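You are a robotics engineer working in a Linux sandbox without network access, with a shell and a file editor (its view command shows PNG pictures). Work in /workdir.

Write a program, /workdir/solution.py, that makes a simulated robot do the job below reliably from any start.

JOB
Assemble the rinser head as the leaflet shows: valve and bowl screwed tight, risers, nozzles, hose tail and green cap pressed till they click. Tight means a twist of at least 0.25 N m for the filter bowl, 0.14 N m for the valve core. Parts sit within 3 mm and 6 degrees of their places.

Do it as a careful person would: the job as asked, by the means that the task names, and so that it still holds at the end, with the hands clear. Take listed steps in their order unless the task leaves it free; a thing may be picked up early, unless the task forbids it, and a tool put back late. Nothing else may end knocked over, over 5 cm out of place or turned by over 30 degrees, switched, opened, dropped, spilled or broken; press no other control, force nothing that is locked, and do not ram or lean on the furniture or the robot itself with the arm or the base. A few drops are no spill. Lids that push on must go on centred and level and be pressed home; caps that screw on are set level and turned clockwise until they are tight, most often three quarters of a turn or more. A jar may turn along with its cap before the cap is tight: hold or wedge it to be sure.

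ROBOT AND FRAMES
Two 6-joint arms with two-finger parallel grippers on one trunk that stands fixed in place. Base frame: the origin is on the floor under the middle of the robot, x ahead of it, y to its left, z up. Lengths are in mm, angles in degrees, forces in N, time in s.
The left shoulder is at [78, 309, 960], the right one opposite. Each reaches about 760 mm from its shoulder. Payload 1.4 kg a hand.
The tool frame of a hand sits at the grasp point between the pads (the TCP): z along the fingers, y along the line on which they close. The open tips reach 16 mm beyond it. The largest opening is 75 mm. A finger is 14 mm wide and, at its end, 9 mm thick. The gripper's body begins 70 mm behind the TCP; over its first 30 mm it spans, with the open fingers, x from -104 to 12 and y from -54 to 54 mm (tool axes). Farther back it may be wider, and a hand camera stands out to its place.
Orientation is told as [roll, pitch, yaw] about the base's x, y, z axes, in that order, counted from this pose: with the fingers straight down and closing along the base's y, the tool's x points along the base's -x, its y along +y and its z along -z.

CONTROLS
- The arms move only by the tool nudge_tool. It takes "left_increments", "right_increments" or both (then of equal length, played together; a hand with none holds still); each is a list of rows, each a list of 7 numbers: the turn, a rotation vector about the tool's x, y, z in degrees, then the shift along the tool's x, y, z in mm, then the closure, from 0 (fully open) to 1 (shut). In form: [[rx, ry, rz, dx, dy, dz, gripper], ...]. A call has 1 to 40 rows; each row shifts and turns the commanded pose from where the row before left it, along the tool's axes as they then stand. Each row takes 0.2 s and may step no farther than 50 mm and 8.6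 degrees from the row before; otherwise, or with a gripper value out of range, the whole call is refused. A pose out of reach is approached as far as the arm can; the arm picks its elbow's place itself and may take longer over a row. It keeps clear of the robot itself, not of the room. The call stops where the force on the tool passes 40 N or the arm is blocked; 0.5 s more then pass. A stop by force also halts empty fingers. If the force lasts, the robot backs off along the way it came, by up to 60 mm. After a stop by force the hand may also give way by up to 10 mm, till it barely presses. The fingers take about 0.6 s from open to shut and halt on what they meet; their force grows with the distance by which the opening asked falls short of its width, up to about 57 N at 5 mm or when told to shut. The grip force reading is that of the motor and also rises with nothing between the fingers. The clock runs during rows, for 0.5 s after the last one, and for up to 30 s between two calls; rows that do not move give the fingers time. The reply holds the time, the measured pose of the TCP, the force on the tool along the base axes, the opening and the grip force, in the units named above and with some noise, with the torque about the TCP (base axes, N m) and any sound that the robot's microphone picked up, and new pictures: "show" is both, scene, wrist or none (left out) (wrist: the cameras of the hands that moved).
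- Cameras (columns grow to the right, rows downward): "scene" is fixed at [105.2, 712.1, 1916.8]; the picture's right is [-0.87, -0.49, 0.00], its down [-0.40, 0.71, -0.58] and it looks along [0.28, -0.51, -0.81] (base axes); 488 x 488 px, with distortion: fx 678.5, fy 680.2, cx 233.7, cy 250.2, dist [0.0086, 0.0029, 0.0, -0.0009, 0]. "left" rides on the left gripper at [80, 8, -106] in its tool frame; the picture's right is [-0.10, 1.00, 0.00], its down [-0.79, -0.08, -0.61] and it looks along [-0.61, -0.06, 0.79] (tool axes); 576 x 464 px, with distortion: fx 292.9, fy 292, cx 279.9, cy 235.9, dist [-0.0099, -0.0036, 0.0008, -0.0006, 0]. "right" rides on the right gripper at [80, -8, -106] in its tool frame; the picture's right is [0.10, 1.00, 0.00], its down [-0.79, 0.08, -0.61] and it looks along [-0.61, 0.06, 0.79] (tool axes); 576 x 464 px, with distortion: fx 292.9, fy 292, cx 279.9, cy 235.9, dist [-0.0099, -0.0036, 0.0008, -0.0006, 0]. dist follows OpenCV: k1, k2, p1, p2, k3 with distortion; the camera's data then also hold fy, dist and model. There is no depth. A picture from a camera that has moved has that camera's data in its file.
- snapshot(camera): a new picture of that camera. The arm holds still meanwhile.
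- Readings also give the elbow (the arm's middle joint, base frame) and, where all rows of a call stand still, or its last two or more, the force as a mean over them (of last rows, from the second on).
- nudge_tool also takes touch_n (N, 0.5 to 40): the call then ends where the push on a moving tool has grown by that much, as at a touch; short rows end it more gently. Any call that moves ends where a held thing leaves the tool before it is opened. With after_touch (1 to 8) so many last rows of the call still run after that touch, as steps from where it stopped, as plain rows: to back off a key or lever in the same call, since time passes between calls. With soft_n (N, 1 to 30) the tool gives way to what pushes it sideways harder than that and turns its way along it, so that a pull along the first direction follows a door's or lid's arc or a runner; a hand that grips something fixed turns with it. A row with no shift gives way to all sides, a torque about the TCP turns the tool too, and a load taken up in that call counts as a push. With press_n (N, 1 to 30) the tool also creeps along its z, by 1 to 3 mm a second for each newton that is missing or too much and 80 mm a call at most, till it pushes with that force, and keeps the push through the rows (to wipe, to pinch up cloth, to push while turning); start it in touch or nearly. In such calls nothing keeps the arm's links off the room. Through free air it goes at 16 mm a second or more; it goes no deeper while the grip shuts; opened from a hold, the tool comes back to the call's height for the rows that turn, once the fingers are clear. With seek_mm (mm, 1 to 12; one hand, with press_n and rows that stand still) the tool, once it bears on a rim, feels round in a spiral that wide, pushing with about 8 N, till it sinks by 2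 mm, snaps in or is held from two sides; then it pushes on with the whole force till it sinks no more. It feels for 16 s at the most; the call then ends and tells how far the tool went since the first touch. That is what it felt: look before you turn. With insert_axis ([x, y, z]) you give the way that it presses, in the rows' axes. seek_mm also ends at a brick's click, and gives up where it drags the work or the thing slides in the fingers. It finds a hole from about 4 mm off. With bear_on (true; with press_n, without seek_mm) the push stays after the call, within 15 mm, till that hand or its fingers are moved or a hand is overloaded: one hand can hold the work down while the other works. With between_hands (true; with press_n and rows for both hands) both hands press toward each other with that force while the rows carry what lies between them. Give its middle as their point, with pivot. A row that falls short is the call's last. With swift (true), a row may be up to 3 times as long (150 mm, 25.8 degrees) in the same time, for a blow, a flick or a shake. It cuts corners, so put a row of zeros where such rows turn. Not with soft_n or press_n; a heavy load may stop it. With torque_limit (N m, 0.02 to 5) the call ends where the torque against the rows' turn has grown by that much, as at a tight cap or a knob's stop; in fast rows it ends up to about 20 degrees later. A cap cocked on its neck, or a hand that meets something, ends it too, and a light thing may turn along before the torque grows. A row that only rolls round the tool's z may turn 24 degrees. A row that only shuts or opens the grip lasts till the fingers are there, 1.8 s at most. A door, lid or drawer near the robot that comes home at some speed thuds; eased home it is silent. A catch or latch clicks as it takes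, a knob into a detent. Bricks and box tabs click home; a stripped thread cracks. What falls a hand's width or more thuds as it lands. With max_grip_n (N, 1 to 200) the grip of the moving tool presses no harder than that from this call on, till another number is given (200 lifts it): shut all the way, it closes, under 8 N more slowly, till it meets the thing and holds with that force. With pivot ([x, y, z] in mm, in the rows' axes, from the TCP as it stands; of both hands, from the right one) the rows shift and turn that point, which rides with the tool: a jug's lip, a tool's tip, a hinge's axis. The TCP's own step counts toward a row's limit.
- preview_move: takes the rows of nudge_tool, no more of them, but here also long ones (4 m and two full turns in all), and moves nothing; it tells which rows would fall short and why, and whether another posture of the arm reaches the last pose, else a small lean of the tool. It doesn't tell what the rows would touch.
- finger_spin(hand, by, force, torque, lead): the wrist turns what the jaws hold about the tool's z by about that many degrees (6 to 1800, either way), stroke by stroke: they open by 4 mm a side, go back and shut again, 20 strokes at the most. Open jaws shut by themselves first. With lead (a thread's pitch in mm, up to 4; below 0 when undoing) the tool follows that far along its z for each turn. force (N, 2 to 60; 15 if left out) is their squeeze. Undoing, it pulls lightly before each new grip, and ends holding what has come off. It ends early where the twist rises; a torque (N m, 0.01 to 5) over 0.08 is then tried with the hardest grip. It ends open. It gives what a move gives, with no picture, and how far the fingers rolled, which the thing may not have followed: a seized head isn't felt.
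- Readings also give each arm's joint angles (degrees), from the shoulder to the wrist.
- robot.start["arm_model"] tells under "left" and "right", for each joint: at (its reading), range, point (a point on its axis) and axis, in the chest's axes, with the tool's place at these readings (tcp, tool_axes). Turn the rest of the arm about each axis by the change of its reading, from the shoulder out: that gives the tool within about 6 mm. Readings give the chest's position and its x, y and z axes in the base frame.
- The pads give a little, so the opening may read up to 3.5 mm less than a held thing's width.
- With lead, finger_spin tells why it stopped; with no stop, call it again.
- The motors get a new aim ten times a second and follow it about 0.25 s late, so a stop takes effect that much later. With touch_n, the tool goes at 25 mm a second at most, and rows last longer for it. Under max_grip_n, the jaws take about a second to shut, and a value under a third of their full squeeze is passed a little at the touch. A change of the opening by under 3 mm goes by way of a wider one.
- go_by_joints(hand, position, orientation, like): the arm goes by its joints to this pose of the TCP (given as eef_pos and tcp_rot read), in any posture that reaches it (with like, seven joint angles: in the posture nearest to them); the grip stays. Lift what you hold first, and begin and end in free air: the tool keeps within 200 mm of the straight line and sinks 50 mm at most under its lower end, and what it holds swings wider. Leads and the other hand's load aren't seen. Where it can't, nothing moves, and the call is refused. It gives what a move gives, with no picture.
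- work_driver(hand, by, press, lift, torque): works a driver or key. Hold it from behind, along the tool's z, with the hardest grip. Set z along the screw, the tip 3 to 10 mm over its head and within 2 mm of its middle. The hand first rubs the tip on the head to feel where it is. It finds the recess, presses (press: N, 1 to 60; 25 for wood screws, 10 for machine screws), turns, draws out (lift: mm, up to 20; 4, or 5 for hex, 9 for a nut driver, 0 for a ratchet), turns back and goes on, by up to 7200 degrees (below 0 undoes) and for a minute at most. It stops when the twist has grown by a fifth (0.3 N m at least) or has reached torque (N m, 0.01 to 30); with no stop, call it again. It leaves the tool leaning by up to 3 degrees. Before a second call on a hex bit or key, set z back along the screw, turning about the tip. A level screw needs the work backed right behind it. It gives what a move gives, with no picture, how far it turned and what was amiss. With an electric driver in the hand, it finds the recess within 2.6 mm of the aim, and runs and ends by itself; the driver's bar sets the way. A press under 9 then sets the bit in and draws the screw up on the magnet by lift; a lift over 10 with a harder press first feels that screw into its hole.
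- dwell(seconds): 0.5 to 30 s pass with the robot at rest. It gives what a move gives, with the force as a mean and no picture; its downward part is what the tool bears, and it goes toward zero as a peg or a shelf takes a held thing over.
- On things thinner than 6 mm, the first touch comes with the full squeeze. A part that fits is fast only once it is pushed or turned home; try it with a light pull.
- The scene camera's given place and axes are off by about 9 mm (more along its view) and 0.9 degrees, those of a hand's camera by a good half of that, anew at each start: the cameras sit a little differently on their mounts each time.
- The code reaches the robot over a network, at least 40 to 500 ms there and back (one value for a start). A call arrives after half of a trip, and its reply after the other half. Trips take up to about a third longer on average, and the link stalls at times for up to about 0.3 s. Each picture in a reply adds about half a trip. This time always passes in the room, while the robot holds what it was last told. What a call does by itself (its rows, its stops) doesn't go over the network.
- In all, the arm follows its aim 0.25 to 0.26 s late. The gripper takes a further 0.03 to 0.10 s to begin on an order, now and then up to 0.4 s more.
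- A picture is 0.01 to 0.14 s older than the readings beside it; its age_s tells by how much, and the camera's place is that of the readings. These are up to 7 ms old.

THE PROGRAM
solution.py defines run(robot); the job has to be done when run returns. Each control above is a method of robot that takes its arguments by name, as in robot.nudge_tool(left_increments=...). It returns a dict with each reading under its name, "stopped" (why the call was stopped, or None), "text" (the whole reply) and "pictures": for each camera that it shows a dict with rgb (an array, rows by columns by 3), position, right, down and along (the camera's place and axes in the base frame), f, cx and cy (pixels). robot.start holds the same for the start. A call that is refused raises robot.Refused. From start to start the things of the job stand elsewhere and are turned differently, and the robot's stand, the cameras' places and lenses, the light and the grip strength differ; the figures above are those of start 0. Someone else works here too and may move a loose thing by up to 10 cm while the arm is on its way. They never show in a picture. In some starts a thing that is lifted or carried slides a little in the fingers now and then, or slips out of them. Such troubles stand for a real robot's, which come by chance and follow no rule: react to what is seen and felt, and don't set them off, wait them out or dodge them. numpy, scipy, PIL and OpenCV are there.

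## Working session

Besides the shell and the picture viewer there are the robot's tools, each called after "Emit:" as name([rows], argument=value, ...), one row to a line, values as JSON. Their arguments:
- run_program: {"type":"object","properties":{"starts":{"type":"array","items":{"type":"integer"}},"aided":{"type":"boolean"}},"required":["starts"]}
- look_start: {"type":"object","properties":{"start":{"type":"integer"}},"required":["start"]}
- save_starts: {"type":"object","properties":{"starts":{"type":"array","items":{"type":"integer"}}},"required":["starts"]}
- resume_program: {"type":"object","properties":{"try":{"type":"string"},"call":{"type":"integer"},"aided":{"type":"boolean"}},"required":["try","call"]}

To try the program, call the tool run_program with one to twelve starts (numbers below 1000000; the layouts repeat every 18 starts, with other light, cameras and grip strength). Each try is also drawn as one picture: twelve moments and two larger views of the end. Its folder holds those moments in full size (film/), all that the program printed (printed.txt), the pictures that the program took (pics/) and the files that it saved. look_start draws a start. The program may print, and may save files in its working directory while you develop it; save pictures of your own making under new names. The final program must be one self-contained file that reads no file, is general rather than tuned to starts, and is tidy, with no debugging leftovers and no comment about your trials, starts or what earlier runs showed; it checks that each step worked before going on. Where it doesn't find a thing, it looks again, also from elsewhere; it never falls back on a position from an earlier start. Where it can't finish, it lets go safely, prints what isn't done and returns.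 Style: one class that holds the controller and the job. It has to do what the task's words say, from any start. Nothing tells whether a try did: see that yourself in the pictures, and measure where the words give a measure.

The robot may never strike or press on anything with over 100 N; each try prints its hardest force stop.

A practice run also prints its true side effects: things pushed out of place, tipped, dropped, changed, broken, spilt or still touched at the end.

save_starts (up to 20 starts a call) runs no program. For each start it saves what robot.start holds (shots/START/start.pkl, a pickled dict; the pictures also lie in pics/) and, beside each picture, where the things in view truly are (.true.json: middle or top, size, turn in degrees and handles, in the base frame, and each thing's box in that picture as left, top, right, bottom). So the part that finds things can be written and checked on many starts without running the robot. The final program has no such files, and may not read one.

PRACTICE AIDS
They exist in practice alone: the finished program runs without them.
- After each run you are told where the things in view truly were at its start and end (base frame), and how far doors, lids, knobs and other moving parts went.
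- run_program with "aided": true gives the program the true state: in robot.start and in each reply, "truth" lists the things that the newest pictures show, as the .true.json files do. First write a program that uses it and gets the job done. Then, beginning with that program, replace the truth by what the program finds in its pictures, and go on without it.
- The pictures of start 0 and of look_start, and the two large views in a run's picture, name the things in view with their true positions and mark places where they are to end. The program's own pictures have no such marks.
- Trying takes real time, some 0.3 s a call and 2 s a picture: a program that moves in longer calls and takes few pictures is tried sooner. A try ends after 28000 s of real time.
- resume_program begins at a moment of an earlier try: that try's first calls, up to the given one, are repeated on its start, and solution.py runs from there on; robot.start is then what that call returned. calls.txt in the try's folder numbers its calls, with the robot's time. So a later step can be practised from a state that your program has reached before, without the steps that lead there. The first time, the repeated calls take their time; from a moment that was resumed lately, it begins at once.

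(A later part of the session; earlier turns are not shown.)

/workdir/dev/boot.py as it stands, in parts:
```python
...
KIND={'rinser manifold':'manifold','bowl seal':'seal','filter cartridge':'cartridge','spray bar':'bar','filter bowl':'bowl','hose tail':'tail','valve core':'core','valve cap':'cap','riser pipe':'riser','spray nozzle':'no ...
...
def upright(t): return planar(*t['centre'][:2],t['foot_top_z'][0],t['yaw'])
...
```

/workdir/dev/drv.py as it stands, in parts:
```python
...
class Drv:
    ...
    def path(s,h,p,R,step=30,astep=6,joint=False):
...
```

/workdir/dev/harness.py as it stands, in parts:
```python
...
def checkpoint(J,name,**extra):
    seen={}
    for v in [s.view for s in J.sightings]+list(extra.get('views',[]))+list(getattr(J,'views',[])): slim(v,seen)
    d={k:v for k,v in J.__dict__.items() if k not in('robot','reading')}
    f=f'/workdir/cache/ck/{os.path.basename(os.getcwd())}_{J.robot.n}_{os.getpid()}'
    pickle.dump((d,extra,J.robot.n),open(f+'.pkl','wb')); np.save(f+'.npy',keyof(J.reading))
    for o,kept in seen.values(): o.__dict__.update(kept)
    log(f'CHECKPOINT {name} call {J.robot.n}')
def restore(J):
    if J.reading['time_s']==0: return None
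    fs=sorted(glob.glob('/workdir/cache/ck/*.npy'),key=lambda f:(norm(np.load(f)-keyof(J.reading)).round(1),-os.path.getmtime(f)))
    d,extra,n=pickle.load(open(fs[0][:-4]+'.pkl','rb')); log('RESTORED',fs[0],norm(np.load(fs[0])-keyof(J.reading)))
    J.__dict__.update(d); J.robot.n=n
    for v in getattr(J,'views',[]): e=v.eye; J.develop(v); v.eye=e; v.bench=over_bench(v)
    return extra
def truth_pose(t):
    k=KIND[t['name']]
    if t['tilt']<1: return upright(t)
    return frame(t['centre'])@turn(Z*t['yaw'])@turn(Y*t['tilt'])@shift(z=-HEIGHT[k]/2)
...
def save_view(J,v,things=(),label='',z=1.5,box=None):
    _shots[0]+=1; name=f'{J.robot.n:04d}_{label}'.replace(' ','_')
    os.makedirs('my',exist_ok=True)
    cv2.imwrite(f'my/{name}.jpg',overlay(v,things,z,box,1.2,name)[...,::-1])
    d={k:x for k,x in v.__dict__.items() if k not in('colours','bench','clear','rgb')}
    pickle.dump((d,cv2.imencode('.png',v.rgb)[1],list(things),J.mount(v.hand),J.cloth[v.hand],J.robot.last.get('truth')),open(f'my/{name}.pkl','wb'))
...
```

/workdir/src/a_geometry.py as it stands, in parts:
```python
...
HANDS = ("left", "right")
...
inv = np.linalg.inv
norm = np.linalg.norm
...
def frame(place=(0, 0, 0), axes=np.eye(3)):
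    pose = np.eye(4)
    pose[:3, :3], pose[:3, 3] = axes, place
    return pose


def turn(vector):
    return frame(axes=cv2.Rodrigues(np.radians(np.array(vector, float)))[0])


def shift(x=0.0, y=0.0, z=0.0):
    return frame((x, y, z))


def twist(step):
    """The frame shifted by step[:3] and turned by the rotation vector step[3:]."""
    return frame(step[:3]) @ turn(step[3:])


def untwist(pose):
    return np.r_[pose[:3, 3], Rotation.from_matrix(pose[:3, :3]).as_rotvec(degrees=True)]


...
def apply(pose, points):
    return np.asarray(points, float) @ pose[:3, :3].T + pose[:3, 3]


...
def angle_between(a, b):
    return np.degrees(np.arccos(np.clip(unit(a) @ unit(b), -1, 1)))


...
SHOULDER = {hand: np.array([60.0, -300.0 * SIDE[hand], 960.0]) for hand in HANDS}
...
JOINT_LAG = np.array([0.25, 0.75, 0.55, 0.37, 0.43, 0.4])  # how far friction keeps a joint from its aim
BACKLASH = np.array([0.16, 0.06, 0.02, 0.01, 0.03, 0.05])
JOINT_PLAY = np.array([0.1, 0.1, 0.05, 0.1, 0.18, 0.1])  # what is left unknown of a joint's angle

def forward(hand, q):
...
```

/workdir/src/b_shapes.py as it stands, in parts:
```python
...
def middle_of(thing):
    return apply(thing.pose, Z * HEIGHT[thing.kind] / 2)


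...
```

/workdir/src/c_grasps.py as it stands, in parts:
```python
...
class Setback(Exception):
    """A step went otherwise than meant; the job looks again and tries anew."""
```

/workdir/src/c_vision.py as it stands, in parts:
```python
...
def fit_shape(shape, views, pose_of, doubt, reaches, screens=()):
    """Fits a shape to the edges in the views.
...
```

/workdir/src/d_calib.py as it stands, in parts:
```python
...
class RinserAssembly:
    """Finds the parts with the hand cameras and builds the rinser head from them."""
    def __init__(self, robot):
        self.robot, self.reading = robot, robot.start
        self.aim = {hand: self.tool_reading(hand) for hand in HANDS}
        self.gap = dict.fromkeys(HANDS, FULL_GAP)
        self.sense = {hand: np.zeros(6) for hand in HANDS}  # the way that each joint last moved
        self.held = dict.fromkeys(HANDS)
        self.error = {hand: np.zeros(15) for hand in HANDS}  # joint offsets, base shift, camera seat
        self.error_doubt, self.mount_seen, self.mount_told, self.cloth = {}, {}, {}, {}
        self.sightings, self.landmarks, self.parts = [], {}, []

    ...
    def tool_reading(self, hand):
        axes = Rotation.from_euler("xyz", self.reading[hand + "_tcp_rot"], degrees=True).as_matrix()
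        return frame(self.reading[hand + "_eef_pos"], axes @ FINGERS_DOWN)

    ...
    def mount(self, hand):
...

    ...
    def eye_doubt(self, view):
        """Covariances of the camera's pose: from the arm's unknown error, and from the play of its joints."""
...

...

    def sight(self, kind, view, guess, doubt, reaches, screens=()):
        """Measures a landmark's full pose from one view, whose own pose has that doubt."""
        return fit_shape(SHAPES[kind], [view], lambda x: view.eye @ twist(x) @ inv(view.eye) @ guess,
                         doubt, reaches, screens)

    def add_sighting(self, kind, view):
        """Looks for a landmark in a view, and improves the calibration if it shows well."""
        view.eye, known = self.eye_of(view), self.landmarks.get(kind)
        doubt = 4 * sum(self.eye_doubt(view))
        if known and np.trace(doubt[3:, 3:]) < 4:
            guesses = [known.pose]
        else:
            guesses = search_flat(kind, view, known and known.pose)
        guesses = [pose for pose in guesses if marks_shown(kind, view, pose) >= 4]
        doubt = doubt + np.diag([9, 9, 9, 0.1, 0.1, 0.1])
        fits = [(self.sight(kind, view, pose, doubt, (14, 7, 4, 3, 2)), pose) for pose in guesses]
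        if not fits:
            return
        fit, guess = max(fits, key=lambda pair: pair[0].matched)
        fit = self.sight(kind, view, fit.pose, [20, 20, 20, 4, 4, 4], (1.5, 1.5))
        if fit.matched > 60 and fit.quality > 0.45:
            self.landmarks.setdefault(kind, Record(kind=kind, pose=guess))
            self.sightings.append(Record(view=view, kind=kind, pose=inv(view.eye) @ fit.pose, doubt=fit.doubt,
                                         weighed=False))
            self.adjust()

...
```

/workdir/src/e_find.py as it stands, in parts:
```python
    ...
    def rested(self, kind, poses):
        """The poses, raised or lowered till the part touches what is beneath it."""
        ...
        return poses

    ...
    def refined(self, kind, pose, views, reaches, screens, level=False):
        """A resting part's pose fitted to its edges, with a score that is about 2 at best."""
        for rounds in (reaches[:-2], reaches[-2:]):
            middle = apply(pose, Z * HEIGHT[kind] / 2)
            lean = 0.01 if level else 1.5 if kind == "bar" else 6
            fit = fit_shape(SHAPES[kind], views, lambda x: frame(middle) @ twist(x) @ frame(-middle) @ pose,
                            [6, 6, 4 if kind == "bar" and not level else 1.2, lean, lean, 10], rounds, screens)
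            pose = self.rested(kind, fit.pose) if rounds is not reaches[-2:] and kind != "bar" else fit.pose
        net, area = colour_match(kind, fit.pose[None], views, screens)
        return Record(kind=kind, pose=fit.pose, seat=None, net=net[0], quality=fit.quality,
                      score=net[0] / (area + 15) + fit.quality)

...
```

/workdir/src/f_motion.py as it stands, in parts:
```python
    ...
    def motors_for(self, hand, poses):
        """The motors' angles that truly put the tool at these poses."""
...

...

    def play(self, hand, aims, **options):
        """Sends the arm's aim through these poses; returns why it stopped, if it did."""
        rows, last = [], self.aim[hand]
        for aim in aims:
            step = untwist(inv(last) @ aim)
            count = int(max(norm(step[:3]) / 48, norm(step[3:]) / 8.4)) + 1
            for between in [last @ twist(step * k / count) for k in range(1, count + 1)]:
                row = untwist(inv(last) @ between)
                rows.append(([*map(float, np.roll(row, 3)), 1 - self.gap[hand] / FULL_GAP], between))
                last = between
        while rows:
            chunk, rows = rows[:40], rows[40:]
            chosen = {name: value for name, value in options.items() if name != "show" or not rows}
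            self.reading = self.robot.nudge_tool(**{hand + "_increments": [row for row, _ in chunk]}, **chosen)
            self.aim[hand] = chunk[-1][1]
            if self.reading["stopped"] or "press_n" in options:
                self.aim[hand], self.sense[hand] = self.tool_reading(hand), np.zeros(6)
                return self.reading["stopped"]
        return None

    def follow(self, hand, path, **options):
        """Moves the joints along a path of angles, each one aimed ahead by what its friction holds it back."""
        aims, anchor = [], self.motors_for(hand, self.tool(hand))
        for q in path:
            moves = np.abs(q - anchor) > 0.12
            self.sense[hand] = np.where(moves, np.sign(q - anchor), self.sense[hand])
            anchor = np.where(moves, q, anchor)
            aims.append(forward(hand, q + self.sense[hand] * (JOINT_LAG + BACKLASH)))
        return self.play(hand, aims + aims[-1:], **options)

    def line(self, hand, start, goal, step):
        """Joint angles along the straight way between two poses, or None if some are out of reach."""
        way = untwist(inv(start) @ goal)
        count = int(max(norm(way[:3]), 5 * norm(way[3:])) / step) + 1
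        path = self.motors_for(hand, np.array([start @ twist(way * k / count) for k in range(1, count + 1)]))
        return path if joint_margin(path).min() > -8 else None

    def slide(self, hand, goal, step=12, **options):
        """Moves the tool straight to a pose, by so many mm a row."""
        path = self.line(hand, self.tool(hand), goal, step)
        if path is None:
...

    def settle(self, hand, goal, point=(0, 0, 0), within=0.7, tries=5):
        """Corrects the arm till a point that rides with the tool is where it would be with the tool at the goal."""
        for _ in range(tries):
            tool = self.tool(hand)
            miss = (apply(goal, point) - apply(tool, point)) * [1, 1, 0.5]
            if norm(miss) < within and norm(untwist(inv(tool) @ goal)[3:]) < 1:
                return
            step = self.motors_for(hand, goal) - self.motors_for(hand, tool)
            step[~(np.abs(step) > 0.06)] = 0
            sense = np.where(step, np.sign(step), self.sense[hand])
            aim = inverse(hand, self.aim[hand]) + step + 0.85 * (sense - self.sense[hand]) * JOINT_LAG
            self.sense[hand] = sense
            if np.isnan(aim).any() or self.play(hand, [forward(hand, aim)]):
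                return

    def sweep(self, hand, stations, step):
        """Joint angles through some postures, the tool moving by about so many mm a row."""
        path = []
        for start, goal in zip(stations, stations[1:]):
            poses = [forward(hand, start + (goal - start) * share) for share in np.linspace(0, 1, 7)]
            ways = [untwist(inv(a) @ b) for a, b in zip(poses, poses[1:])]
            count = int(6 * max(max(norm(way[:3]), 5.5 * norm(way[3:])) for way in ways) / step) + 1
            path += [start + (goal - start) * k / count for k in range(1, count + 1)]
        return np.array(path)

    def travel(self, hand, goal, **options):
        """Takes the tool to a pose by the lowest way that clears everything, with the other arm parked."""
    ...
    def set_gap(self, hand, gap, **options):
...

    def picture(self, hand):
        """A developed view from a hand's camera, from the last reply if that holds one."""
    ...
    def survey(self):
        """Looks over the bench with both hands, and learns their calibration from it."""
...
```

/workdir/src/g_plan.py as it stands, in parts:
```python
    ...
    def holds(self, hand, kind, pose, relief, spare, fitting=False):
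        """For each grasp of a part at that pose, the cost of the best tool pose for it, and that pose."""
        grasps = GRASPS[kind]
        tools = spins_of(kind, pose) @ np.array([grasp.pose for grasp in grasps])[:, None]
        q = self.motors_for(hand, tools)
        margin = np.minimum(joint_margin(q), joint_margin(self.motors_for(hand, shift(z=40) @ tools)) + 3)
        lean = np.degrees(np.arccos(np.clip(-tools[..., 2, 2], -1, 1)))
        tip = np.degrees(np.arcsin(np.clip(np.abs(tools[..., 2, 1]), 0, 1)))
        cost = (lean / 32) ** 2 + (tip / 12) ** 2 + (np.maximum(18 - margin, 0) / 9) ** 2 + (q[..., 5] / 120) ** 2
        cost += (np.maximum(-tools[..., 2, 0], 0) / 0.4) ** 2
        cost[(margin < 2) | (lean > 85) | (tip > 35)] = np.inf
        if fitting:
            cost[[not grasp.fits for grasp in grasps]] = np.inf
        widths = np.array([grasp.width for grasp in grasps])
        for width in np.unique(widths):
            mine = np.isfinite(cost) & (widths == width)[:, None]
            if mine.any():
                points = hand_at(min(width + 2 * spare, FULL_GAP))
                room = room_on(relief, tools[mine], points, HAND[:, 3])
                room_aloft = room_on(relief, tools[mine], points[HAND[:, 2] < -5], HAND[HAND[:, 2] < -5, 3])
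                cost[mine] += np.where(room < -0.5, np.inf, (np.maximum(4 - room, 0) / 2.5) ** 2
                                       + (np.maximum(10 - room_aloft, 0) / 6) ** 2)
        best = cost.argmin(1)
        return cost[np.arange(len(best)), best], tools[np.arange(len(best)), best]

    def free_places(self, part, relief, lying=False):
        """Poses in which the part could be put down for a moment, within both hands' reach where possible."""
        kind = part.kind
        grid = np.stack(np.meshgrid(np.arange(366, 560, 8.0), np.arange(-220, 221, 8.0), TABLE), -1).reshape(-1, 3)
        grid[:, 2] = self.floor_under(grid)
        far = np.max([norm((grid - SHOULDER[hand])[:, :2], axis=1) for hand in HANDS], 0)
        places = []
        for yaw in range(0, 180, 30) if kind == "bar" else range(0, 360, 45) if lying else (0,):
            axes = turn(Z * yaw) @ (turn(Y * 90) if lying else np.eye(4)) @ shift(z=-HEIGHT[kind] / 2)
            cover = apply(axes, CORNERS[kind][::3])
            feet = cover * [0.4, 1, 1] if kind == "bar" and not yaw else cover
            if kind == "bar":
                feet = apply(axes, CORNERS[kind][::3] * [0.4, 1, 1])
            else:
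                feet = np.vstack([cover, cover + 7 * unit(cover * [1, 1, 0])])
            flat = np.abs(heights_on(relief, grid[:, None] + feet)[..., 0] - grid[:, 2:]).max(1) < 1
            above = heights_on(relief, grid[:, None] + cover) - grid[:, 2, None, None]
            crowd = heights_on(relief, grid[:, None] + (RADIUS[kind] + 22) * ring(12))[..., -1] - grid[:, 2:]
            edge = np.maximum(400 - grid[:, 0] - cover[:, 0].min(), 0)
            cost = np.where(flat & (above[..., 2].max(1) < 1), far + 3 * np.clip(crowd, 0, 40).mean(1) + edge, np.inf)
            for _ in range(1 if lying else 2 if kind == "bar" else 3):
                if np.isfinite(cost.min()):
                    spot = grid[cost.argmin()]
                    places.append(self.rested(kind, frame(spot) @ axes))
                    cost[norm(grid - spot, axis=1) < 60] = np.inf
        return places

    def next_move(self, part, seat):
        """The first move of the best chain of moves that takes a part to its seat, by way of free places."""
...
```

Emit:
run_program(starts=[0,4], aided=true)

```text
start 0: the program ran to its end; ended at 153 s after 99 calls; force stops 0; side effects: none; picture: runs/008_start0/film.png
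truly, at the start (base frame, mm): rinser manifold middle [489.0, -247.0, 760.0], turned 141.0 degrees; bowl seal middle [490.0, 140.0, 759.0], turned -90.0 degrees; filter cartridge middle [517.0, 373.0, 770.0], turned 96.0 degrees; spray bar middle [560.0, 182.0, 762.0], turned -90.0 degrees; filter bowl middle [645.0, -52.0, 772.0], turned 45.0 degrees; hose tail middle [454.0, 352.0, 763.0], turned 88.0 degrees; valve core middle [564.0, 11.0, 769.0], turned 35.0 degrees; valve cap middle [648.0, 102.0, 750.0], turned 176.0 degrees; riser pipe middle [566.0, 58.0, 779.0], turned -80.0 degrees; riser pipe middle [442.0, -35.0, 770.0], turned -158.0 degrees; spray nozzle middle [441.0, 73.0, 762.0], turned -9.0 degrees; spray nozzle middle [613.0, 185.0, 753.0], turned -125.0 degrees; spray nozzle middle [473.0, -81.0, 753.0], turned -157.0 degrees; spray nozzle middle [380.0, -82.0, 753.0], turned -130.0 degrees; rinser parts board middle [490.0, 140.0, 753.0], turned -90.0 degrees
truly, at the end (base frame, mm): rinser manifold middle [489.0, -247.0, 760.0], turned 141.0 degrees; bowl seal middle [490.0, 140.0, 759.0], turned -90.0 degrees; filter cartridge middle [517.0, 373.0, 770.0], turned 96.0 degrees; spray bar middle [560.0, 182.0, 762.0], turned -90.0 degrees; filter bowl middle [645.0, -52.0, 772.0], turned 45.0 degrees; hose tail middle [454.0, 352.0, 763.0], turned 88.0 degrees; valve core middle [564.0, 11.0, 769.0], turned 35.0 degrees; valve cap middle [648.0, 102.0, 750.0], turned 176.0 degrees; riser pipe middle [566.0, 58.0, 779.0], turned -80.0 degrees; riser pipe middle [442.0, -35.0, 770.0], turned -158.0 degrees; spray nozzle middle [441.0, 73.0, 762.0], turned -9.0 degrees; spray nozzle middle [613.0, 185.0, 753.0], turned -125.0 degrees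; spray nozzle middle [473.0, -81.0, 753.0], turned -157.0 degrees; spray nozzle middle [380.0, -82.0, 753.0], turned -130.0 degrees; rinser parts board middle [490.0, 140.0, 753.0], turned -90.0 degrees; large printing plate middle [856.0, -475.0, 740.0], turned -90.0 degrees

start 4: the program ran to its end; ended at 173 s after 94 calls; force stops 0; side effects: none; picture: runs/008_start4/film.png
truly, at the start (base frame, mm): rinser manifold middle [496.0, -275.0, 760.0], turned -92.0 degrees; bowl seal middle [490.0, 90.0, 759.0], turned -90.0 degrees; filter cartridge middle [469.0, -84.0, 770.0], turned -96.0 degrees; spray bar middle [560.0, 132.0, 762.0], turned -90.0 degrees; filter bowl middle [579.0, -20.0, 781.0], turned -145.0 degrees; hose tail middle [380.0, -210.0, 763.0], turned 102.0 degrees; valve core middle [609.0, -178.0, 760.0], turned 126.0 degrees; valve cap middle [507.0, -25.0, 759.0], turned 172.0 degrees; riser pipe middle [372.0, -41.0, 770.0], turned 176.0 degrees; riser pipe middle [471.0, 301.0, 770.0], turned 100.0 degrees; spray nozzle middle [522.0, 221.0, 762.0], turned 124.0 degrees; spray nozzle middle [605.0, 81.0, 753.0], turned 69.0 degrees; spray nozzle middle [444.0, -10.0, 762.0], turned -29.0 degrees; spray nozzle middle [473.0, 265.0, 753.0], turned -172.0 degrees; rinser parts board middle [490.0, 90.0, 753.0], turned -90.0 degrees
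truly, at the end (base frame, mm): rinser manifold middle [496.0, -275.0, 760.0], turned -92.0 degrees; bowl seal middle [490.0, 90.0, 759.0], turned -90.0 degrees; filter cartridge middle [469.0, -84.0, 770.0], turned -96.0 degrees; spray bar middle [560.0, 132.0, 762.0], turned -90.0 degrees; filter bowl middle [579.0, -20.0, 781.0], turned -145.0 degrees; hose tail middle [380.0, -210.0, 763.0], turned 102.0 degrees; valve core middle [609.0, -178.0, 760.0], turned 126.0 degrees; valve cap middle [507.0, -25.0, 759.0], turned 172.0 degrees; riser pipe middle [372.0, -41.0, 770.0], turned 176.0 degrees; riser pipe middle [471.0, 301.0, 770.0], turned 100.0 degrees; spray nozzle middle [522.0, 221.0, 762.0], turned 124.0 degrees; spray nozzle middle [605.0, 81.0, 753.0], turned 69.0 degrees; spray nozzle middle [444.0, -10.0, 762.0], turned -29.0 degrees; spray nozzle middle [473.0, 265.0, 753.0], turned -172.0 degrees; rinser parts board middle [490.0, 90.0, 753.0], turned -90.0 degrees; large printing plate middle [856.0, -525.0, 740.0], turned -90.0 degrees
```

```bash
cd /workdir; sed -n '1p;18,200p' runs/008_start0/log.txt | cut -c1-330 | grep -v "settle<" | sed 's/p=\[[^]]*\] //' | head -120
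```

```text
/workdir/runs/008_start0
[17] 45.4 travel<survey r14 {'show': 'wrist'} F=[-0.5, -0.4, -1.7] T=[0.0, -0.01, 0.02] g=74.8/0.1 
[18] 57.8 begin<experiment r1  F=[-0.9, -0.8, -0.8] T=[-0.03, 0.01, 0.01] g=74.8/0.1 
CHECKPOINT survey call 18
[19] 60.0 travel<experiment r8  F=[2.4, 1.0, 0.9] T=[0.04, -0.01, 0.01] g=74.8/0.0 
travel miss [-0.08 -0.12  0.22] [-1.39 -0.22  0.86]
[20] 61.6 slide<experiment r5  F=[-0.3, 0.5, 1.3] T=[0.03, 0.0, 0.01] g=74.8/0.0 
slide miss [-0.04 -0.11  0.18] [0.18 1.09 0.88]
settle miss [-0.   -0.09  0.02] [-0.04  0.04  0.75] dq [ 0.01 -0.15  0.06  0.    0.01 -0.01] lag [ 0.04 -0.7   0.58 -0.4   0.4  -0.45]
[22] 66.8 travel<experiment r19  F=[-3.0, 0.0, -0.7] T=[0.0, 0.0, -0.04] g=74.8/0.1 
travel miss [-0.14 -0.04  0.11] [ 0.26 -0.73  1.77]
[23] 68.4 slide<experiment r5  F=[0.7, 0.3, -0.3] T=[0.01, 0.01, -0.02] g=74.8/0.1 
slide miss [ 0.06  0.03 -0.08] [-0.33  0.45  1.42]
settle miss [ 0.12 -0.4  -0.14] [1.57 0.4  1.33] dq [-0.   -0.14 -0.06 -0.23 -0.05  0.14] lag [-0.22 -0.72  0.44  0.25  0.37  0.49]
settle miss [ 0.25 -0.07  0.26] [-0.56  0.64  0.34] dq [-0.   -0.22  0.31 -0.15 -0.28 -0.23] lag [-0.22 -0.87 -0.36 -0.31  0.17  0.23]
settle miss [-0.46  0.12 -0.03] [-0.89 -0.6   0.62] dq [ 0.11 -0.1   0.03  0.23  0.46  0.07] lag [-0.12 -0.99  0.79 -0.26 -0.14 -0.28]
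settle miss [ 0.17 -0.54  0.21] [2.22 1.23 1.51] dq [ 0.09 -0.13 -0.14 -0.28 -0.12 -0.1 ] lag [ 0.11 -1.09  0.59  0.1   0.45  0.28]
settle miss [-0.13  0.24 -0.04] [-0.73 -0.34  0.62] dq [ 0.01  0.01 -0.18  0.41  0.11  0.04] lag [ 0.09 -1.12 -0.49 -0.2  -0.1  -0.41]
[29] 73.8 travel<experiment r5  F=[0.5, -0.9, -0.2] T=[-0.03, -0.05, 0.0] g=74.8/0.0 
travel miss [ 0.14 -0.12 -0.07] [-0.67 -1.44  2.18]
[30] 75.4 slide<experiment r5  F=[1.9, 0.3, 0.9] T=[-0.01, 0.04, 0.0] g=74.8/0.0 
slide miss [-0.34 -0.28 -0.07] [ 0.63 -2.1   1.07]
settle miss [ 0.21 -0.27  0.04] [0.59 2.29 2.96] dq [ 0.22 -0.32 -0.14  0.11 -0.11  0.21] lag [-0.15 -0.77  0.3  -0.25  0.49 -0.15]
settle miss [ 0.04 -0.44  0.18] [1.12 2.1  0.77] dq [ 0.26 -0.14  0.08 -0.41  0.06  0.07] lag [ 0.19 -0.99 -0.48 -0.01 -0.15  0.54]
settle miss [-0.02  0.33  0.18] [-1.57  0.11 -0.18] dq [ 0.03 -0.01  0.03  0.34 -0.08 -0.13] lag [ 0.25 -1.03  0.54 -0.44 -0.25  0.41]
settle miss [ 0.    0.06 -0.02] [-0.1  -0.99  0.03] dq [-0.13 -0.01 -0.    0.09 -0.04 -0.11] lag [ 0.15 -1.03  0.44  0.42 -0.33 -0.3 ]
settle miss [ 0.05  0.14 -0.29] [ 0.25 -1.17  0.11] dq [-0.18  0.1  -0.21  0.21 -0.05  0.13] lag [-0.21 -1.03  0.44  0.41 -0.23 -0.11]
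[36] 82.8 travel<experiment r15  F=[1.8, -0.1, -0.4] T=[-0.03, -0.01, -0.02] g=74.8/0.0 
travel miss [ 0.11 -0.82 -0.3 ] [ 1.71 -0.1   4.74]
[37] 84.2 slide<experiment r4  F=[0.8, -0.2, 0.6] T=[0.03, -0.03, -0.01] g=74.8/0.1 
slide miss [ 0.09 -0.65 -0.02] [0.34 0.03 2.37]
settle miss [ 0.1  -0.29  0.12] [1.62 0.43 4.53] dq [ 0.01 -0.35 -0.53  0.57 -0.11 -0.09] lag [-0.29 -1.39  0.6  -0.36  0.33  0.36]
settle miss [-0.19  0.18 -0.1 ] [ 0.8   0.05 -1.01] dq [ 0.08  0.41 -0.46  0.25  0.22  0.13] lag [-0.19 -0.94 -0.86  0.64 -0.11 -0.21]
settle miss [0.06 0.38 0.01] [ 0.18 -0.41 -1.81] dq [-0.09  0.51 -0.43  0.29 -0.1  -0.08] lag [ 0.01  0.64 -1.12  0.69  0.44  0.31]
settle miss [-0.04  0.11  0.15] [-2.87 -0.22 -1.56] dq [ 0.01 -0.34  0.96 -0.52  0.01 -0.15] lag [-0.31  0.45 -0.35  0.38 -0.2  -0.36]
settle miss [-0.1  -0.06 -0.16] [-0.35 -0.    2.01] dq [ 0.04 -0.3   0.01  0.26  0.15  0.18] lag [-0.31 -1.06  0.54 -0.07 -0.1  -0.2 ]
[43] 89.8 travel<experiment r6  F=[-3.1, -0.3, -0.1] T=[-0.02, 0.0, 0.0] g=74.8/0.1 
travel miss [-0.23 -0.06 -0.14] [ 0.07 -1.92  0.84]
[44] 91.4 slide<experiment r5  F=[-2.1, -1.3, 0.6] T=[0.02, 0.01, 0.03] g=74.8/0.1 
slide miss [ 0.15 -0.17  0.1 ] [ 0.77 -0.45  1.91]
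settle miss [-0.18 -0.38 -0.23] [ 1.6  -0.38  0.77] dq [ 0.01 -0.08 -0.07 -0.22  0.22  0.22] lag [-0.41 -0.54 -0.76  0.24 -0.14 -0.23]
settle miss [0.19 0.31 0.12] [-1.89  0.82 -0.64] dq [ 0.04 -0.08  0.32  0.06 -0.21 -0.06] lag [-0.31 -0.62 -0.43 -0.31  0.21  0.27]
settle miss [-0.22 -0.44  0.29] [3.05 0.86 3.02] dq [ 0.19  0.09 -0.92  0.37  0.23 -0.13] lag [-0.21 -0.6  -0.27  0.59 -0.23 -0.37]
settle miss [0.31 0.74 0.05] [-3.26  0.72 -3.64] dq [-0.02  0.23  0.47  0.03 -0.35 -0.03] lag [ 0.    0.77 -0.72  0.56  0.13 -0.4 ]
settle miss [-0.15 -0.4   0.17] [1.59 0.99 0.98] dq [ 0.18 -0.08 -0.12 -0.2   0.17 -0.  ] lag [ 0.1   0.8  -0.21  0.56 -0.35 -0.4 ]
[50] 98.2 travel<experiment r11  F=[1.5, 0.4, 0.3] T=[-0.01, 0.03, -0.02] g=74.8/0.2 
travel miss [-0.08 -0.42  0.19] [ 0.84 -0.2   2.07]
[51] 99.8 slide<experiment r5  F=[-0.2, 0.1, 0.2] T=[0.02, 0.05, -0.02] g=74.8/0.1 
slide miss [-0.13 -0.47 -0.54] [ 1.45 -0.83  1.51]
settle miss [0.07 0.06 0.12] [0.03 0.17 1.55] dq [-0.02 -0.17 -0.2   0.41 -0.14 -0.09] lag [ 0.21 -0.68  0.21 -0.16  0.59  0.48]
settle miss [-0.09 -0.08  0.03] [ 0.44 -0.85  0.95] dq [-0.1  -0.11 -0.07  0.11  0.04 -0.16] lag [ 0.21 -0.85 -0.72  0.58 -0.09 -0.28]
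settle miss [-0.08  0.12 -0.32] [-0.68 -0.22  0.21] dq [ 0.05 -0.08  0.    0.22  0.23  0.3 ] lag [-0.01 -0.86 -0.68  0.69  0.01 -0.05]
settle miss [0.22 0.18 0.02] [-0.58 -0.75 -0.87] dq [-0.21  0.05  0.12 -0.04 -0.33 -0.08] lag [-0.21 -0.84 -0.58  0.81  0.47  0.53]
settle miss [-0.06 -0.24 -0.09] [ 0.67 -0.26 -0.46] dq [-0.    0.05  0.14 -0.42  0.14  0.02] lag [-0.22 -0.84  0.37  0.41 -0.09 -0.12]
[57] 105.5 travel<experiment r6  F=[-2.1, -0.4, -0.4] T=[0.01, -0.01, -0.01] g=74.8/0.0 
travel miss [-0.14 -0.31  0.13] [0.89 0.22 2.13]
[58] 107.1 slide<experiment r5  F=[-0.4, -0.7, 0.4] T=[-0.04, 0.0, -0.01] g=74.8/0.0 
slide miss [ 0.27 -0.17 -0.01] [0.94 1.11 1.77]
settle miss [-0.12 -0.36  0.14] [ 0.11 -0.09 -0.51] dq [ 0.08 -0.2   0.45 -0.58  0.19 -0.09] lag [-0.18 -0.68 -0.23 -0.1  -0.27  0.24]
[60] 109.6 travel<experiment r6  F=[-2.7, 0.0, 0.1] T=[0.0, -0.04, 0.02] g=74.8/0.1 
travel miss [ 0.03 -0.09  0.1 ] [0.92 1.55 1.76]
[61] 111.2 slide<experiment r5  F=[0.6, -0.5, 0.9] T=[0.0, 0.03, 0.04] g=74.8/0.0 
slide miss [0.25 0.02 0.32] [0.04 0.4  1.6 ]
settle miss [-0.35 -0.26 -0.24] [ 0.81 -0.94  1.28] dq [-0.01 -0.17 -0.03 -0.06  0.36  0.21] lag [ 0.3  -0.51 -0.69  0.57 -0.14 -0.31]
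settle miss [ 0.22 -0.02 -0.  ] [-0.27 -0.05  1.  ] dq [-0.09 -0.16  0.05  0.09 -0.22 -0.07] lag [ 0.2  -0.68 -0.69  0.08  0.26  0.19]
[64] 114.3 travel<experiment r5  F=[0.3, -0.6, -0.8] T=[0.0, -0.01, 0.05] g=74.8/0.1 
[65] 115.7 set_gap<experiment r2  F=[0.3, 0.5, -0.1] T=[-0.01, -0.04, 0.03] g=0.0/43.6 
aim [ 484.23 -251.28  802.81]
[71] preview every row is in reach
[72] preview right hand would fall short: row 1, 2 (row 1: joint 2 at its end (1 is at the shoulder); short by 85.0 mm and 0.0 degrees; no clear posture reaches the last pose from here)
[73] 122.8 slide<experiment r13 {'touch_n': 4} F=[0.2, -0.1, 1.7] T=[-0.01, 0.02, 0.03] g=0.0/43.5 stopped in row 12 (right hand): the force on the tool changed by as much as was asked; the commanded pose now lies on the row's line, as far along as the tool got stopped in row 12 (right hand): the force o
touch z [ 487.65 -250.82  764.19] 764.6
[74] 124.0 experiment<_run_code r3  F=[-0.1, -1.0, 1.0] T=[0.01, 0.03, -0.01] g=0.0/43.5 
rest z [ 487.79 -250.72  764.29]
[75] 125.4 slide<experiment r4  F=[-0.6, -0.6, -0.5] T=[0.02, -0.01, -0.02] g=0.0/43.2 
slide miss [ 0.03 -0.31 -0.03] [0.16 0.9  1.41]
lag [ 0.37  0.47 -0.63 -0.03  0.55  0.41]
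[79] 131.1 slide<experiment r13 {'touch_n': 8} F=[-0.6, 0.0, 8.2] T=[0.01, 0.09, -0.04] g=0.0/43.2 
touch z [ 486.52 -251.31  763.12] 764.6
[80] 132.3 experiment<_run_code r3  F=[0.1, -0.2, 7.1] T=[0.0, 0.11, 0.04] g=0.0/43.9 
rest z [ 486.52 -251.31  763.12]
[81] 133.6 slide<experiment r4  F=[-0.5, -0.1, 0.1] T=[-0.01, -0.06, -0.04] g=0.0/43.8 
slide miss [-0.06 -0.02 -0.26] [-0.45 -0.21  1.48]
lag [-0.09  0.8  -1.29  0.78 -0.33  0.41]
[87] 138.6 slide<experiment r3  F=[-0.7, 0.8, 1.4] T=[-0.05, 0.04, 0.03] g=0.0/43.2 
[88] 140.4 experiment<_run_code r6 {'press_n': 8, 'insert_axis': [0.21768341248976805, -0.0021386660002965705, 0.9760170890074357]} F=[-0.6, -0.1, 7.4] T=[-0.06, 0.05, 0.04] g=0.0/43.7 
press z [ 486.39 -253.47  762.52]
[89] 141.6 experiment<_run_code r3  F=[-1.9, 0.6, 8.0] T=[-0.01, 0.08, 0.04] g=0.0/43.0 
rest z [ 486.4  -253.47  762.62]
[90] 143.3 experiment<_run_code r6 {'press_n': 20, 'insert_axis': [0.21768341248976805, -0.0021386660002965705, 0.9760170890074357]} F=[-3.1, -0.4, 15.3] T=[-0.03, 0.18, 0.02] g=0.0/43.3 
press z [ 486.39 -253.45  760.51]
[91] 144.5 experiment<_run_code r3  F=[-3.7, -0.1, 17.1] T=[-0.04, 0.17, 0.04] g=0.0/43.3 
rest z [ 486.39 -253.45  760.51]
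[92] 146.2 experiment<_run_code r6 {'press_n': 30, 'insert_axis': [0.21768341248976805, -0.0021386660002965705, 0.9760170890074357]} F=[-6.7, -0.1, 26.0] T=[-0.07, 0.25, 0.04] g=0.0/43.1 
press z [ 486.49 -253.44  758.58]
[93] 147.4 experiment<_run_code r3  F=[-6.5, -0.7, 26.0] T=[-0.03, 0.22, 0.0] g=0.0/43.2 
rest z [ 486.48 -253.41  758.58]
[94] 148.8 slide<experiment r4  F=[-1.0, -0.1, 11.9] T=[-0.04, 0.16, 0.0] g=0.0/43.7 
slide miss [-0.12 -0.45  0.31] [ 1.03  1.25 28.23]
lag [ 0.48 -5.41 -6.59 10.72 -0.08 -0.77]
cpu 14 rss 245
```

```bash
cd /workdir; grep -A12 "^\[7[39]\]\|^\[94\]" runs/008_start0/log.txt | cut -c1-700 | head -24; tail -22 runs/008_start4/log.txt | cut -c1-420 | grep -v "settle<"
```

```text
[73] 122.8 slide<experiment r13 {'touch_n': 4} p=[488.1, -250.0, 783.3] F=[0.2, -0.1, 1.7] T=[-0.01, 0.02, 0.03] g=0.0/43.5 stopped in row 12 (right hand): the force on the tool changed by as much as was asked; the commanded pose now lies on the row's line, as far along as the tool got stopped in row 12 (right hand): the force on the tool changed by as much as was asked; the commanded pose now lies on the row's line, as far along as the tool got
touch z [ 487.65 -250.82  764.19] 764.6
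[74] 124.0 experiment<_run_code r3  p=[488.2, -249.9, 783.4] F=[-0.1, -1.0, 1.0] T=[0.01, 0.03, -0.01] g=0.0/43.5 
rest z [ 487.79 -250.72  764.29]
[75] 125.4 slide<experiment r4  p=[487.7, -250.0, 808.0] F=[-0.6, -0.6, -0.5] T=[0.02, -0.01, -0.02] g=0.0/43.2 
slide miss [ 0.03 -0.31 -0.03] [0.16 0.9  1.41]
[76] 126.1 settle<experiment r1  p=[488.8, -249.3, 809.4] F=[0.5, 0.2, -0.1] T=[-0.03, -0.02, 0.02] g=0.0/43.3 
[77] 126.9 settle<experiment r1  p=[487.8, -248.0, 810.6] F=[1.2, -0.7, -0.9] T=[-0.02, 0.0, 0.04] g=0.0/43.7 
[78] 127.7 settle<experiment r1  p=[487.6, -249.0, 809.5] F=[-1.6, -0.8, 0.6] T=[-0.03, 0.05, 0.0] g=0.0/43.9 
lag [ 0.37  0.47 -0.63 -0.03  0.55  0.41]
[79] 131.1 slide<experiment r13 {'touch_n': 8} p=[486.5, -249.1, 781.8] F=[-0.6, 0.0, 8.2] T=[0.01, 0.09, -0.04] g=0.0/43.2 
touch z [ 486.52 -251.31  763.12] 764.6
[80] 132.3 experiment<_run_code r3  p=[486.5, -249.1, 781.8] F=[0.1, -0.2, 7.1] T=[0.0, 0.11, 0.04] g=0.0/43.9 
rest z [ 486.52 -251.31  763.12]
[81] 133.6 slide<experiment r4  p=[488.3, -248.7, 808.0] F=[-0.5, -0.1, 0.1] T=[-0.01, -0.06, -0.04] g=0.0/43.8 
slide miss [-0.06 -0.02 -0.26] [-0.45 -0.21  1.48]
[82] 134.4 settle<experiment r1  p=[485.5, -249.2, 809.3] F=[2.2, 0.1, -0.9] T=[-0.02, 0.02, 0.02] g=0.0/43.4 
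[83] 135.2 settle<experiment r1  p=[488.2, -249.9, 810.1] F=[-2.3, 0.0, -0.6] T=[-0.05, -0.05, 0.0] g=0.0/43.7 
[84] 135.9 settle<experiment r1  p=[488.9, -249.4, 810.1] F=[-1.1, 0.1, 0.0] T=[0.05, 0.02, 0.02] g=0.0/43.7 
[85] 136.7 settle<experiment r1  p=[488.2, -248.2, 808.2] F=[1.4, -0.5, 0.8] T=[-0.02, 0.07, 0.0] g=0.0/43.4 
[86] 137.5 settle<experiment r1  p=[486.2, -250.7, 807.9] F=[-3.3, -0.2, -0.2] T=[-0.03, -0.01, -0.01] g=0.0/43.6 
lag [-0.09  0.8  -1.29  0.78 -0.33  0.41]
[87] 138.6 slide<experiment r3  p=[487.2, -251.8, 787.1] F=[-0.7, 0.8, 1.4] T=[-0.05, 0.04, 0.03] g=0.0/43.2 
--
[82] 155.4 slide<experiment r3  p=[501.7, -272.4, 784.9] F=[0.1, -0.8, 0.7] T=[-0.04, 0.01, -0.03] g=0.2/36.7 
[83] 157.5 experiment<_run_code r6 {'press_n': 8, 'insert_axis': [0.16634246290744614, 0.014847798737295307, 0.9859562505033078]} p=[501.2, -272.3, 780.2] F=[-0.5, -0.3, 6.5] T=[-0.01, 0.05, -0.04] g=0.2/36.3 
press z [ 501.59 -271.84  763.74]
[84] 159.0 experiment<_run_code r3  p=[501.2, -272.3, 780.3] F=[-0.8, -0.4, 7.1] T=[0.01, 0.07, -0.01] g=0.2/35.9 
rest z [ 501.59 -271.84  763.84]
[85] 161.0 experiment<_run_code r6 {'press_n': 20, 'insert_axis': [0.16634246290744614, 0.014847798737295307, 0.9859562505033078]} p=[501.2, -272.4, 778.6] F=[-3.8, -0.7, 16.0] T=[0.0, 0.14, -0.02] g=0.2/36.1 
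press z [ 501.56 -271.83  762.1 ]
[86] 162.4 experiment<_run_code r3  p=[501.2, -272.4, 778.6] F=[-4.1, -1.6, 16.4] T=[0.0, 0.16, 0.02] g=0.2/36.0 
rest z [ 501.56 -271.83  762.1 ]
[87] 164.4 experiment<_run_code r6 {'press_n': 30, 'insert_axis': [0.16634246290744614, 0.014847798737295307, 0.9859562505033078]} p=[501.4, -272.4, 777.0] F=[-7.6, -1.0, 26.1] T=[0.01, 0.21, -0.03] g=0.2/36.0 
press z [ 501.7  -271.84  760.4 ]
[88] 165.8 experiment<_run_code r3  p=[501.3, -272.4, 777.0] F=[-7.8, -0.5, 27.4] T=[0.02, 0.19, 0.0] g=0.2/35.9 
rest z [ 501.58 -271.83  760.4 ]
[89] 167.4 slide<experiment r4  p=[501.4, -274.8, 779.4] F=[-0.4, 0.5, 13.3] T=[-0.03, 0.17, 0.02] g=0.2/36.4 
slide miss [-0.03 -0.63 -0.46] [ 1.77 -1.4  27.54]
lag [ 0.13 -3.95 -8.23 11.44  0.5  -0.22]
cpu 14 rss 246
```

```bash
cd /workdir; python - <<'E'
s=open('src/f_motion.py').read()
a=s.index('    def play('); b=s.index('    def line(')
s=s[:a]+'''    def play(self, hand, aims, **options):
        """Sends the arm's aim through these poses; returns why it stopped, if it did."""
        rows, last = [], self.aim[hand]
        for aim in aims:
            step = untwist(inv(last) @ aim)
            count = int(max(norm(step[:3]) / 48, norm(step[3:]) / 8.4)) + 1
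            for between in [last @ twist(step * k / count) for k in range(1, count + 1)]:
                row = untwist(inv(last) @ between)
                rows.append(([*map(float, np.roll(row, 3)), 1 - self.gap[hand] / FULL_GAP], between))
                last = between
        while rows:
            chunk, rows = rows[:40], rows[40:]
            chosen = {name: value for name, value in options.items() if name != "show" or not rows}
            self.reading = self.robot.nudge_tool(**{hand + "_increments": [row for row, _ in chunk]}, **chosen)
            self.aim[hand] = chunk[-1][1]
            if self.reading["stopped"] or "press_n" in options:
                self.lose_aim(hand)
                return self.reading["stopped"]
        return None

    def lose_aim(self, hand):
        """After the robot has changed the aim by itself, the reading has to stand in for it."""
        self.aim[hand], self.aim_known[hand] = self.tool_reading(hand), False

    def follow(self, hand, path, learn=True, **options):
        """Moves the joints along a path of angles, each one aimed ahead by what its friction holds it back."""
        aims, anchor, lags = [], self.motors_for(hand, self.tool(hand)), self.lags[hand]
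        for q in path:
            moves = np.abs(q - anchor) > 0.12
            self.rising[hand] = np.where(moves, q > anchor, self.rising[hand]).astype(int)
            anchor = np.where(moves, q, anchor)
            aims.append(forward(hand, q + lags[self.rising[hand], range(6)]))
        stop = self.play(hand, aims + aims[-1:], **options)
        miss, mine = path[-1] - self.motors_for(hand, self.tool(hand)), (self.rising[hand], range(6))
        if learn and not stop and np.isfinite(miss).all():
            if self.aim_known[hand] and np.abs(miss).max() < 1.5:
                lags[mine] = np.clip(lags[mine] + 0.8 * miss, USUAL_LAGS[mine] - 0.8, USUAL_LAGS[mine] + 0.8)
            else:
                self.aim[hand], self.aim_known[hand] = forward(hand, path[-1] - miss + lags[mine]), True
        return stop

'''+s[b:]
a=s.index('    def settle('); b=s.index('    def sweep(')
s=s[:a]+'''    def approach(self, hand, goal, way, heights=(14, 6, 0)):
        """Comes to a pose from along a way, in steps that each make up for the last one's miss."""
        for height in heights:
            if self.slide(hand, frame(way * height) @ goal, 8):
                raise Setback(f"the {hand} hand met something")

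'''+s[b:]
open('src/f_motion.py','w').write(s)
s=open('src/d_calib.py').read()
s=s.replace('''        self.sense = {hand: np.zeros(6) for hand in HANDS}  # the way that each joint last moved
''','''        self.aim_known = dict.fromkeys(HANDS, True)
        self.rising = {hand: np.zeros(6, int) for hand in HANDS}  # whether each joint last moved up or down
        self.lags = {hand: USUAL_LAGS.copy() for hand in HANDS}
''')
s=s.replace('''    def sight(self, kind, view, guess, doubt, reaches, screens=()):
        """Measures a landmark's full pose from one view, whose own pose has that doubt."""
        return fit_shape(SHAPES[kind], [view]''','''    def sight(self, shape, view, guess, doubt, reaches, screens=()):
        """Measures a landmark's full pose from one view, whose own pose has that doubt."""
        return fit_shape(shape, [view]''').replace("self.sight(kind, view","self.sight(SHAPES[kind], view")
open('src/d_calib.py','w').write(s)
s=open('src/a_geometry.py').read()
s=s.replace('''JOINT_PLAY =''','''USUAL_LAGS = np.outer([-1, 1], JOINT_LAG + BACKLASH) - [0, 0.15, 0, 0, 0, 0]  # to aim ahead by, going down and up
JOINT_PLAY =''',1)
open('src/a_geometry.py','w').write(s)
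s=open('src/e_find.py').read()
s=s.replace('''        for rounds in (reaches[:-2], reaches[-2:]):
            middle = apply(pose, Z * HEIGHT[kind] / 2)''','''        for rounds in (reaches[:-2], reaches[-2:]):
            pose = pose if kind == "bar" else self.rested(kind, pose)
            middle = apply(pose, Z * HEIGHT[kind] / 2)''').replace('''            pose = self.rested(kind, fit.pose) if rounds is not reaches[-2:] and kind != "bar" else fit.pose
''','''            pose = fit.pose
''')
open('src/e_find.py','w').write(s)
s=open('src/g_plan.py').read()
s=s.replace('''            feet = cover * [0.4, 1, 1] if kind == "bar" and not yaw else cover
''','')
s=s.replace("        cost += (np.maximum(-tools[..., 2, 0], 0) / 0.4) ** 2\n","        cost += (np.maximum(tools[..., 2, 0], 0) / 0.4) ** 2 + fitting * (lean / 20) ** 2\n")
open('src/g_plan.py','w').write(s)
E
cat > src/h_job.py <<'E'
    # ------------------------------------------------------------ handling

    def hover_for(self, tool, rise):
        """The way back from a tool pose along which the camera keeps the part in sight, and the pose that far back."""
        way = -tool[:3, 2] / -tool[2, 2] if tool[2, 0] > 0.1 else Z
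        return way, frame(way * rise) @ tool

    def see_in_hand(self, hand, view, part, doubt=3.0):
        """Measures how a part sits between the fingers."""
        tool, guess = view.eye @ inv(self.mount(hand)), part.in_hand
        fit = fit_shape(SHAPES[part.kind], [view], lambda x: tool @ twist(x) @ guess,
                        [doubt, 0.6, doubt, 1, 1.5 * doubt, 1], (10, 5, 3, 2, 1.5))
        part.in_hand = inv(tool) @ fit.pose
        return fit

    def assembly(self):
        """The shape of the manifold with all that is fitted to it."""
        return SHAPES["manifold"] + [Record(**{**vars(solid), "middle": solid.middle + part.seat})
                                     for part in self.parts if part.seat is not None for solid in SHAPES[part.kind]]

    def see_manifold(self, view):
        """The manifold's pose as this view has it, which cancels what is left of the arm's error."""
        loose = [part for part in self.parts if part.seat is None]
        doubt = 2 * sum(self.eye_doubt(view)) + np.diag([2, 2, 1, 0.02, 0.02, 0.02])
        return self.sight(self.assembly(), view, self.landmarks["manifold"].pose, doubt, (8, 4, 3, 2, 1.5, 1.5), loose)

E
cat > dev/exp.py <<'E'
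def begin(robot):
    J=RinserAssembly(robot)
    if restore(J) is None:
        T={}
        def note(r):
            for t in r.get('truth') or []:
                if t['name'] in KIND and KIND[t['name']] in PARTS and not any(k[0]==t['name'] and norm(np.subtract(k[1],t['centre']))<8 for k in T): T[t['name'],tuple(t['centre'])]=t
        robot.note=note; note(robot.start); robot.verbose=0
        J.survey()
        J.parts=[Record(kind=KIND[t['name']],pose=truth_pose(t),seat=None) for t in T.values()]
        del robot.note; robot.verbose=1
        J.play('right',[J.aim['right']]); checkpoint(J,'survey')
    return J
def tru(J,kind,near):
    T=[t for t in J.robot.last.get('truth') or [] if KIND.get(t['name'])==kind]
    if not T: return None
    return min(T,key=lambda t:norm(near-np.array(t['centre'])))
def say(J,part,label):
    t=tru(J,part.kind,middle_of(part)); M=tru(J,'manifold',np.zeros(3))
    if t is None: return log('  ##',label,part.kind,'not seen')
    rel=apply(inv(upright(M)),t['centre'])-Z*(DECK+HEIGHT[part.kind]/2) if M else None
    log('  ##',label,part.kind,'mine',middle_of(part).round(1),'tilt %.1f'%angle_between(part.pose[:3,2],Z),'true',t['centre'],t['tilt'],'yaw',t['yaw'],'foot on deck',rel if rel is None else rel.round(1),'M',M and (M['centre'],M['yaw']))
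def pick(J,part,m):
    h=m.hand; J.gap[h]=min(m.grasp.width+20,75); way,hover=J.hover_for(m.pick,55)
    J.travel(h,hover,show='wrist'); v=J.picture(h)
    fit=J.refined(part.kind,part.pose,[v],(10,5,3,2,1.5),[p for p in J.parts if p is not part],level=abs(part.pose[2,2])>.999)
    save_view(J,v,[(part.kind,fit.pose)],'look '+part.kind); d=middle_of(fit)-middle_of(part); log('  look',d,'score %.2f'%fit.score)
    if norm(d)>6: d=0*d
    goal=frame(d)@m.pick; part.pose=frame(d)@part.pose; say(J,part,'look')
    J.approach(h,goal,way,(20,0)); log('  miss',goal[:3,3]-J.tool(h)[:3,3]); J.set_gap(h,0)
    part.in_hand=inv(J.tool(h))@part.pose; g=apply(part.in_hand,inv(m.grasp.pose)@[0,0,0,1]*0+0 if 0 else Z*m.grasp.pose[2,3]); part.in_hand=shift(y=-g[1])@part.in_hand; J.held[h]=part
    J.slide(h,shift(z=45)@goal,show='wrist'); v=J.picture(h); before=part.in_hand
    fit=J.see_in_hand(h,v,part); part.pose=J.tool(h)@part.in_hand; log('  in hand',untwist(part.in_hand@inv(before)),'q %.2f'%fit.quality,fit.sought); say(J,part,'lifted')
    save_view(J,v,[(part.kind,fit.pose)],'held '+part.kind)
def tool_for(J,h,part,pose,like):
    "tool pose that puts the held part at pose, spun like the planned one"
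    spins=[pose@turn(Z*a) for a in ((0,180) if part.kind=='bar' else range(0,360,1))]
    return min((s@inv(part.in_hand) for s in spins),key=lambda t:norm(t[:3,:3]-like[:3,:3]))
def release(J,h,part,m,rise=55):
    J.set_gap(h,min(m.grasp.width+14,75)); J.held[h]=None; way,hover=J.hover_for(J.tool(h),rise)
    J.slide(h,hover,show='wrist'); v=J.picture(h); say(J,part,'released'); save_view(J,v,[(part.kind,part.pose)],'left '+part.kind); return v
def put(J,part,m):
    h=m.hand; goal=tool_for(J,h,part,m.place,m.put); J.travel(h,shift(z=30)@goal)
    J.approach(h,goal,Z,(8,)); J.slide(h,shift(z=-5)@goal,2.5,touch_n=4,learn=False); log('  put dz',(J.tool(h)@part.in_hand)[2,3]-m.place[2,3])
    part.pose=J.rested(part.kind,J.tool(h)@part.in_hand); release(J,h,part,m)
def down(J,h): return [float(a) for a in J.aim[h][:3,:3].T@-Z]
def foot(J,h,part,M): return (apply(inv(M),(J.tool(h)@part.in_hand)[:3,3])-Z*DECK).round(1)
def bring(J,part,seat,mouth):
    "takes the part to hover with its foot 4 mm over mouth (height above deck)"
    for n in range(4):
        m=J.next_move(part,J.landmarks['manifold'].pose@frame(seat+Z*(3 if part.kind=='seal' else 0))); log('MOVE',part.kind,m.hand,'final',m.final,'lean',angle_between(-m.pick[:3,2],Z).round(),angle_between(-m.put[:3,2],Z).round(),'to',m.place[:3,3],'grasp',m.grasp.pose[:3,3])
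        pick(J,part,m)
        if m.final: break
        put(J,part,m)
    h=m.hand; entry=frame([seat[0],seat[1],DECK+mouth])
    goal=tool_for(J,h,part,J.landmarks['manifold'].pose@entry,m.put); J.travel(h,shift(z=25)@goal,show='wrist'); v=J.picture(h); before=part.in_hand
    fit=J.see_in_hand(h,v,part,2); part.pose=fit.pose; mf=J.see_manifold(v); M=mf.pose
    log('  in hand',untwist(part.in_hand@inv(before)),'q %.2f'%fit.quality,'manifold',untwist(inv(J.landmarks['manifold'].pose)@M),'q %.2f'%mf.quality,mf.sought); say(J,part,'hover')
    save_view(J,v,[(part.kind,fit.pose),('manifold',M)],'hover '+part.kind)
    goal=tool_for(J,h,part,M@entry,m.put); J.approach(h,goal,Z,(16,9,3)); log('  foot',foot(J,h,part,M),'want',entry[:2,3])
    return m,M
def click(J,part,seat,mouth,force=20,seek=4):
    m,M=bring(J,part,seat,mouth); h=m.hand
    J.play(h,[J.aim[h]]*5,press_n=force,seek_mm=seek,insert_axis=down(J,h),show='wrist'); log('  foot',foot(J,h,part,M)); part.pose=J.tool(h)@part.in_hand; say(J,part,'sought')
    J.play(h,[J.aim[h]]*10,press_n=30,insert_axis=down(J,h),show='wrist'); log('  foot',foot(J,h,part,M)); say(J,part,'pressed')
    J.play(h,[J.aim[h]]*10,press_n=1,insert_axis=down(J,h)); log('  foot',foot(J,h,part,M))
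    part.pose=J.tool(h)@part.in_hand; v=release(J,h,part,m); t=tru(J,part.kind,middle_of(part))
    part.seat=np.array([seat[0],seat[1],t['centre'][2]-HEIGHT[part.kind]/2-TABLE]); part.pose=J.landmarks['manifold'].pose@frame(part.seat)
    J.play(h,[J.aim[h]]); checkpoint(J,part.kind); return part
def nearest(J,kind): return min([p for p in J.parts if p.kind==kind and p.seat is None],key=lambda p:norm(middle_of(p)-SHOULDER['right'])+500*(p.pose[2,2]<.9))
def experiment(robot):
    J=begin(robot)
    for port in RISER_PORTS: r=click(J,nearest(J,'riser'),np.array([*port,DECK-10]),1.8)
    top=r.seat[2]+60-DECK
    b=click(J,nearest(J,'bar'),np.array([0,46,DECK+top-10]),top,28)
    top=b.seat[2]+26-DECK
    for x in BAR_HOLES[:2]: click(J,nearest(J,'nozzle'),np.array([x,46,DECK+top-7]),top)
    click(J,nearest(J,'tail'),np.array([*HOSE_PORT,DECK-12]),1.8)
E
sed -i 's/g=apply(part.in_hand,inv(m.grasp.pose)@\[0,0,0,1\]\*0+0 if 0 else Z\*m.grasp.pose\[2,3\])/g=apply(part.in_hand,Z*m.grasp.pose[2,3])/' dev/exp.py; python -c "exec(open('/workdir/dev/boot.py').read())"
```

```text
(no output)
```

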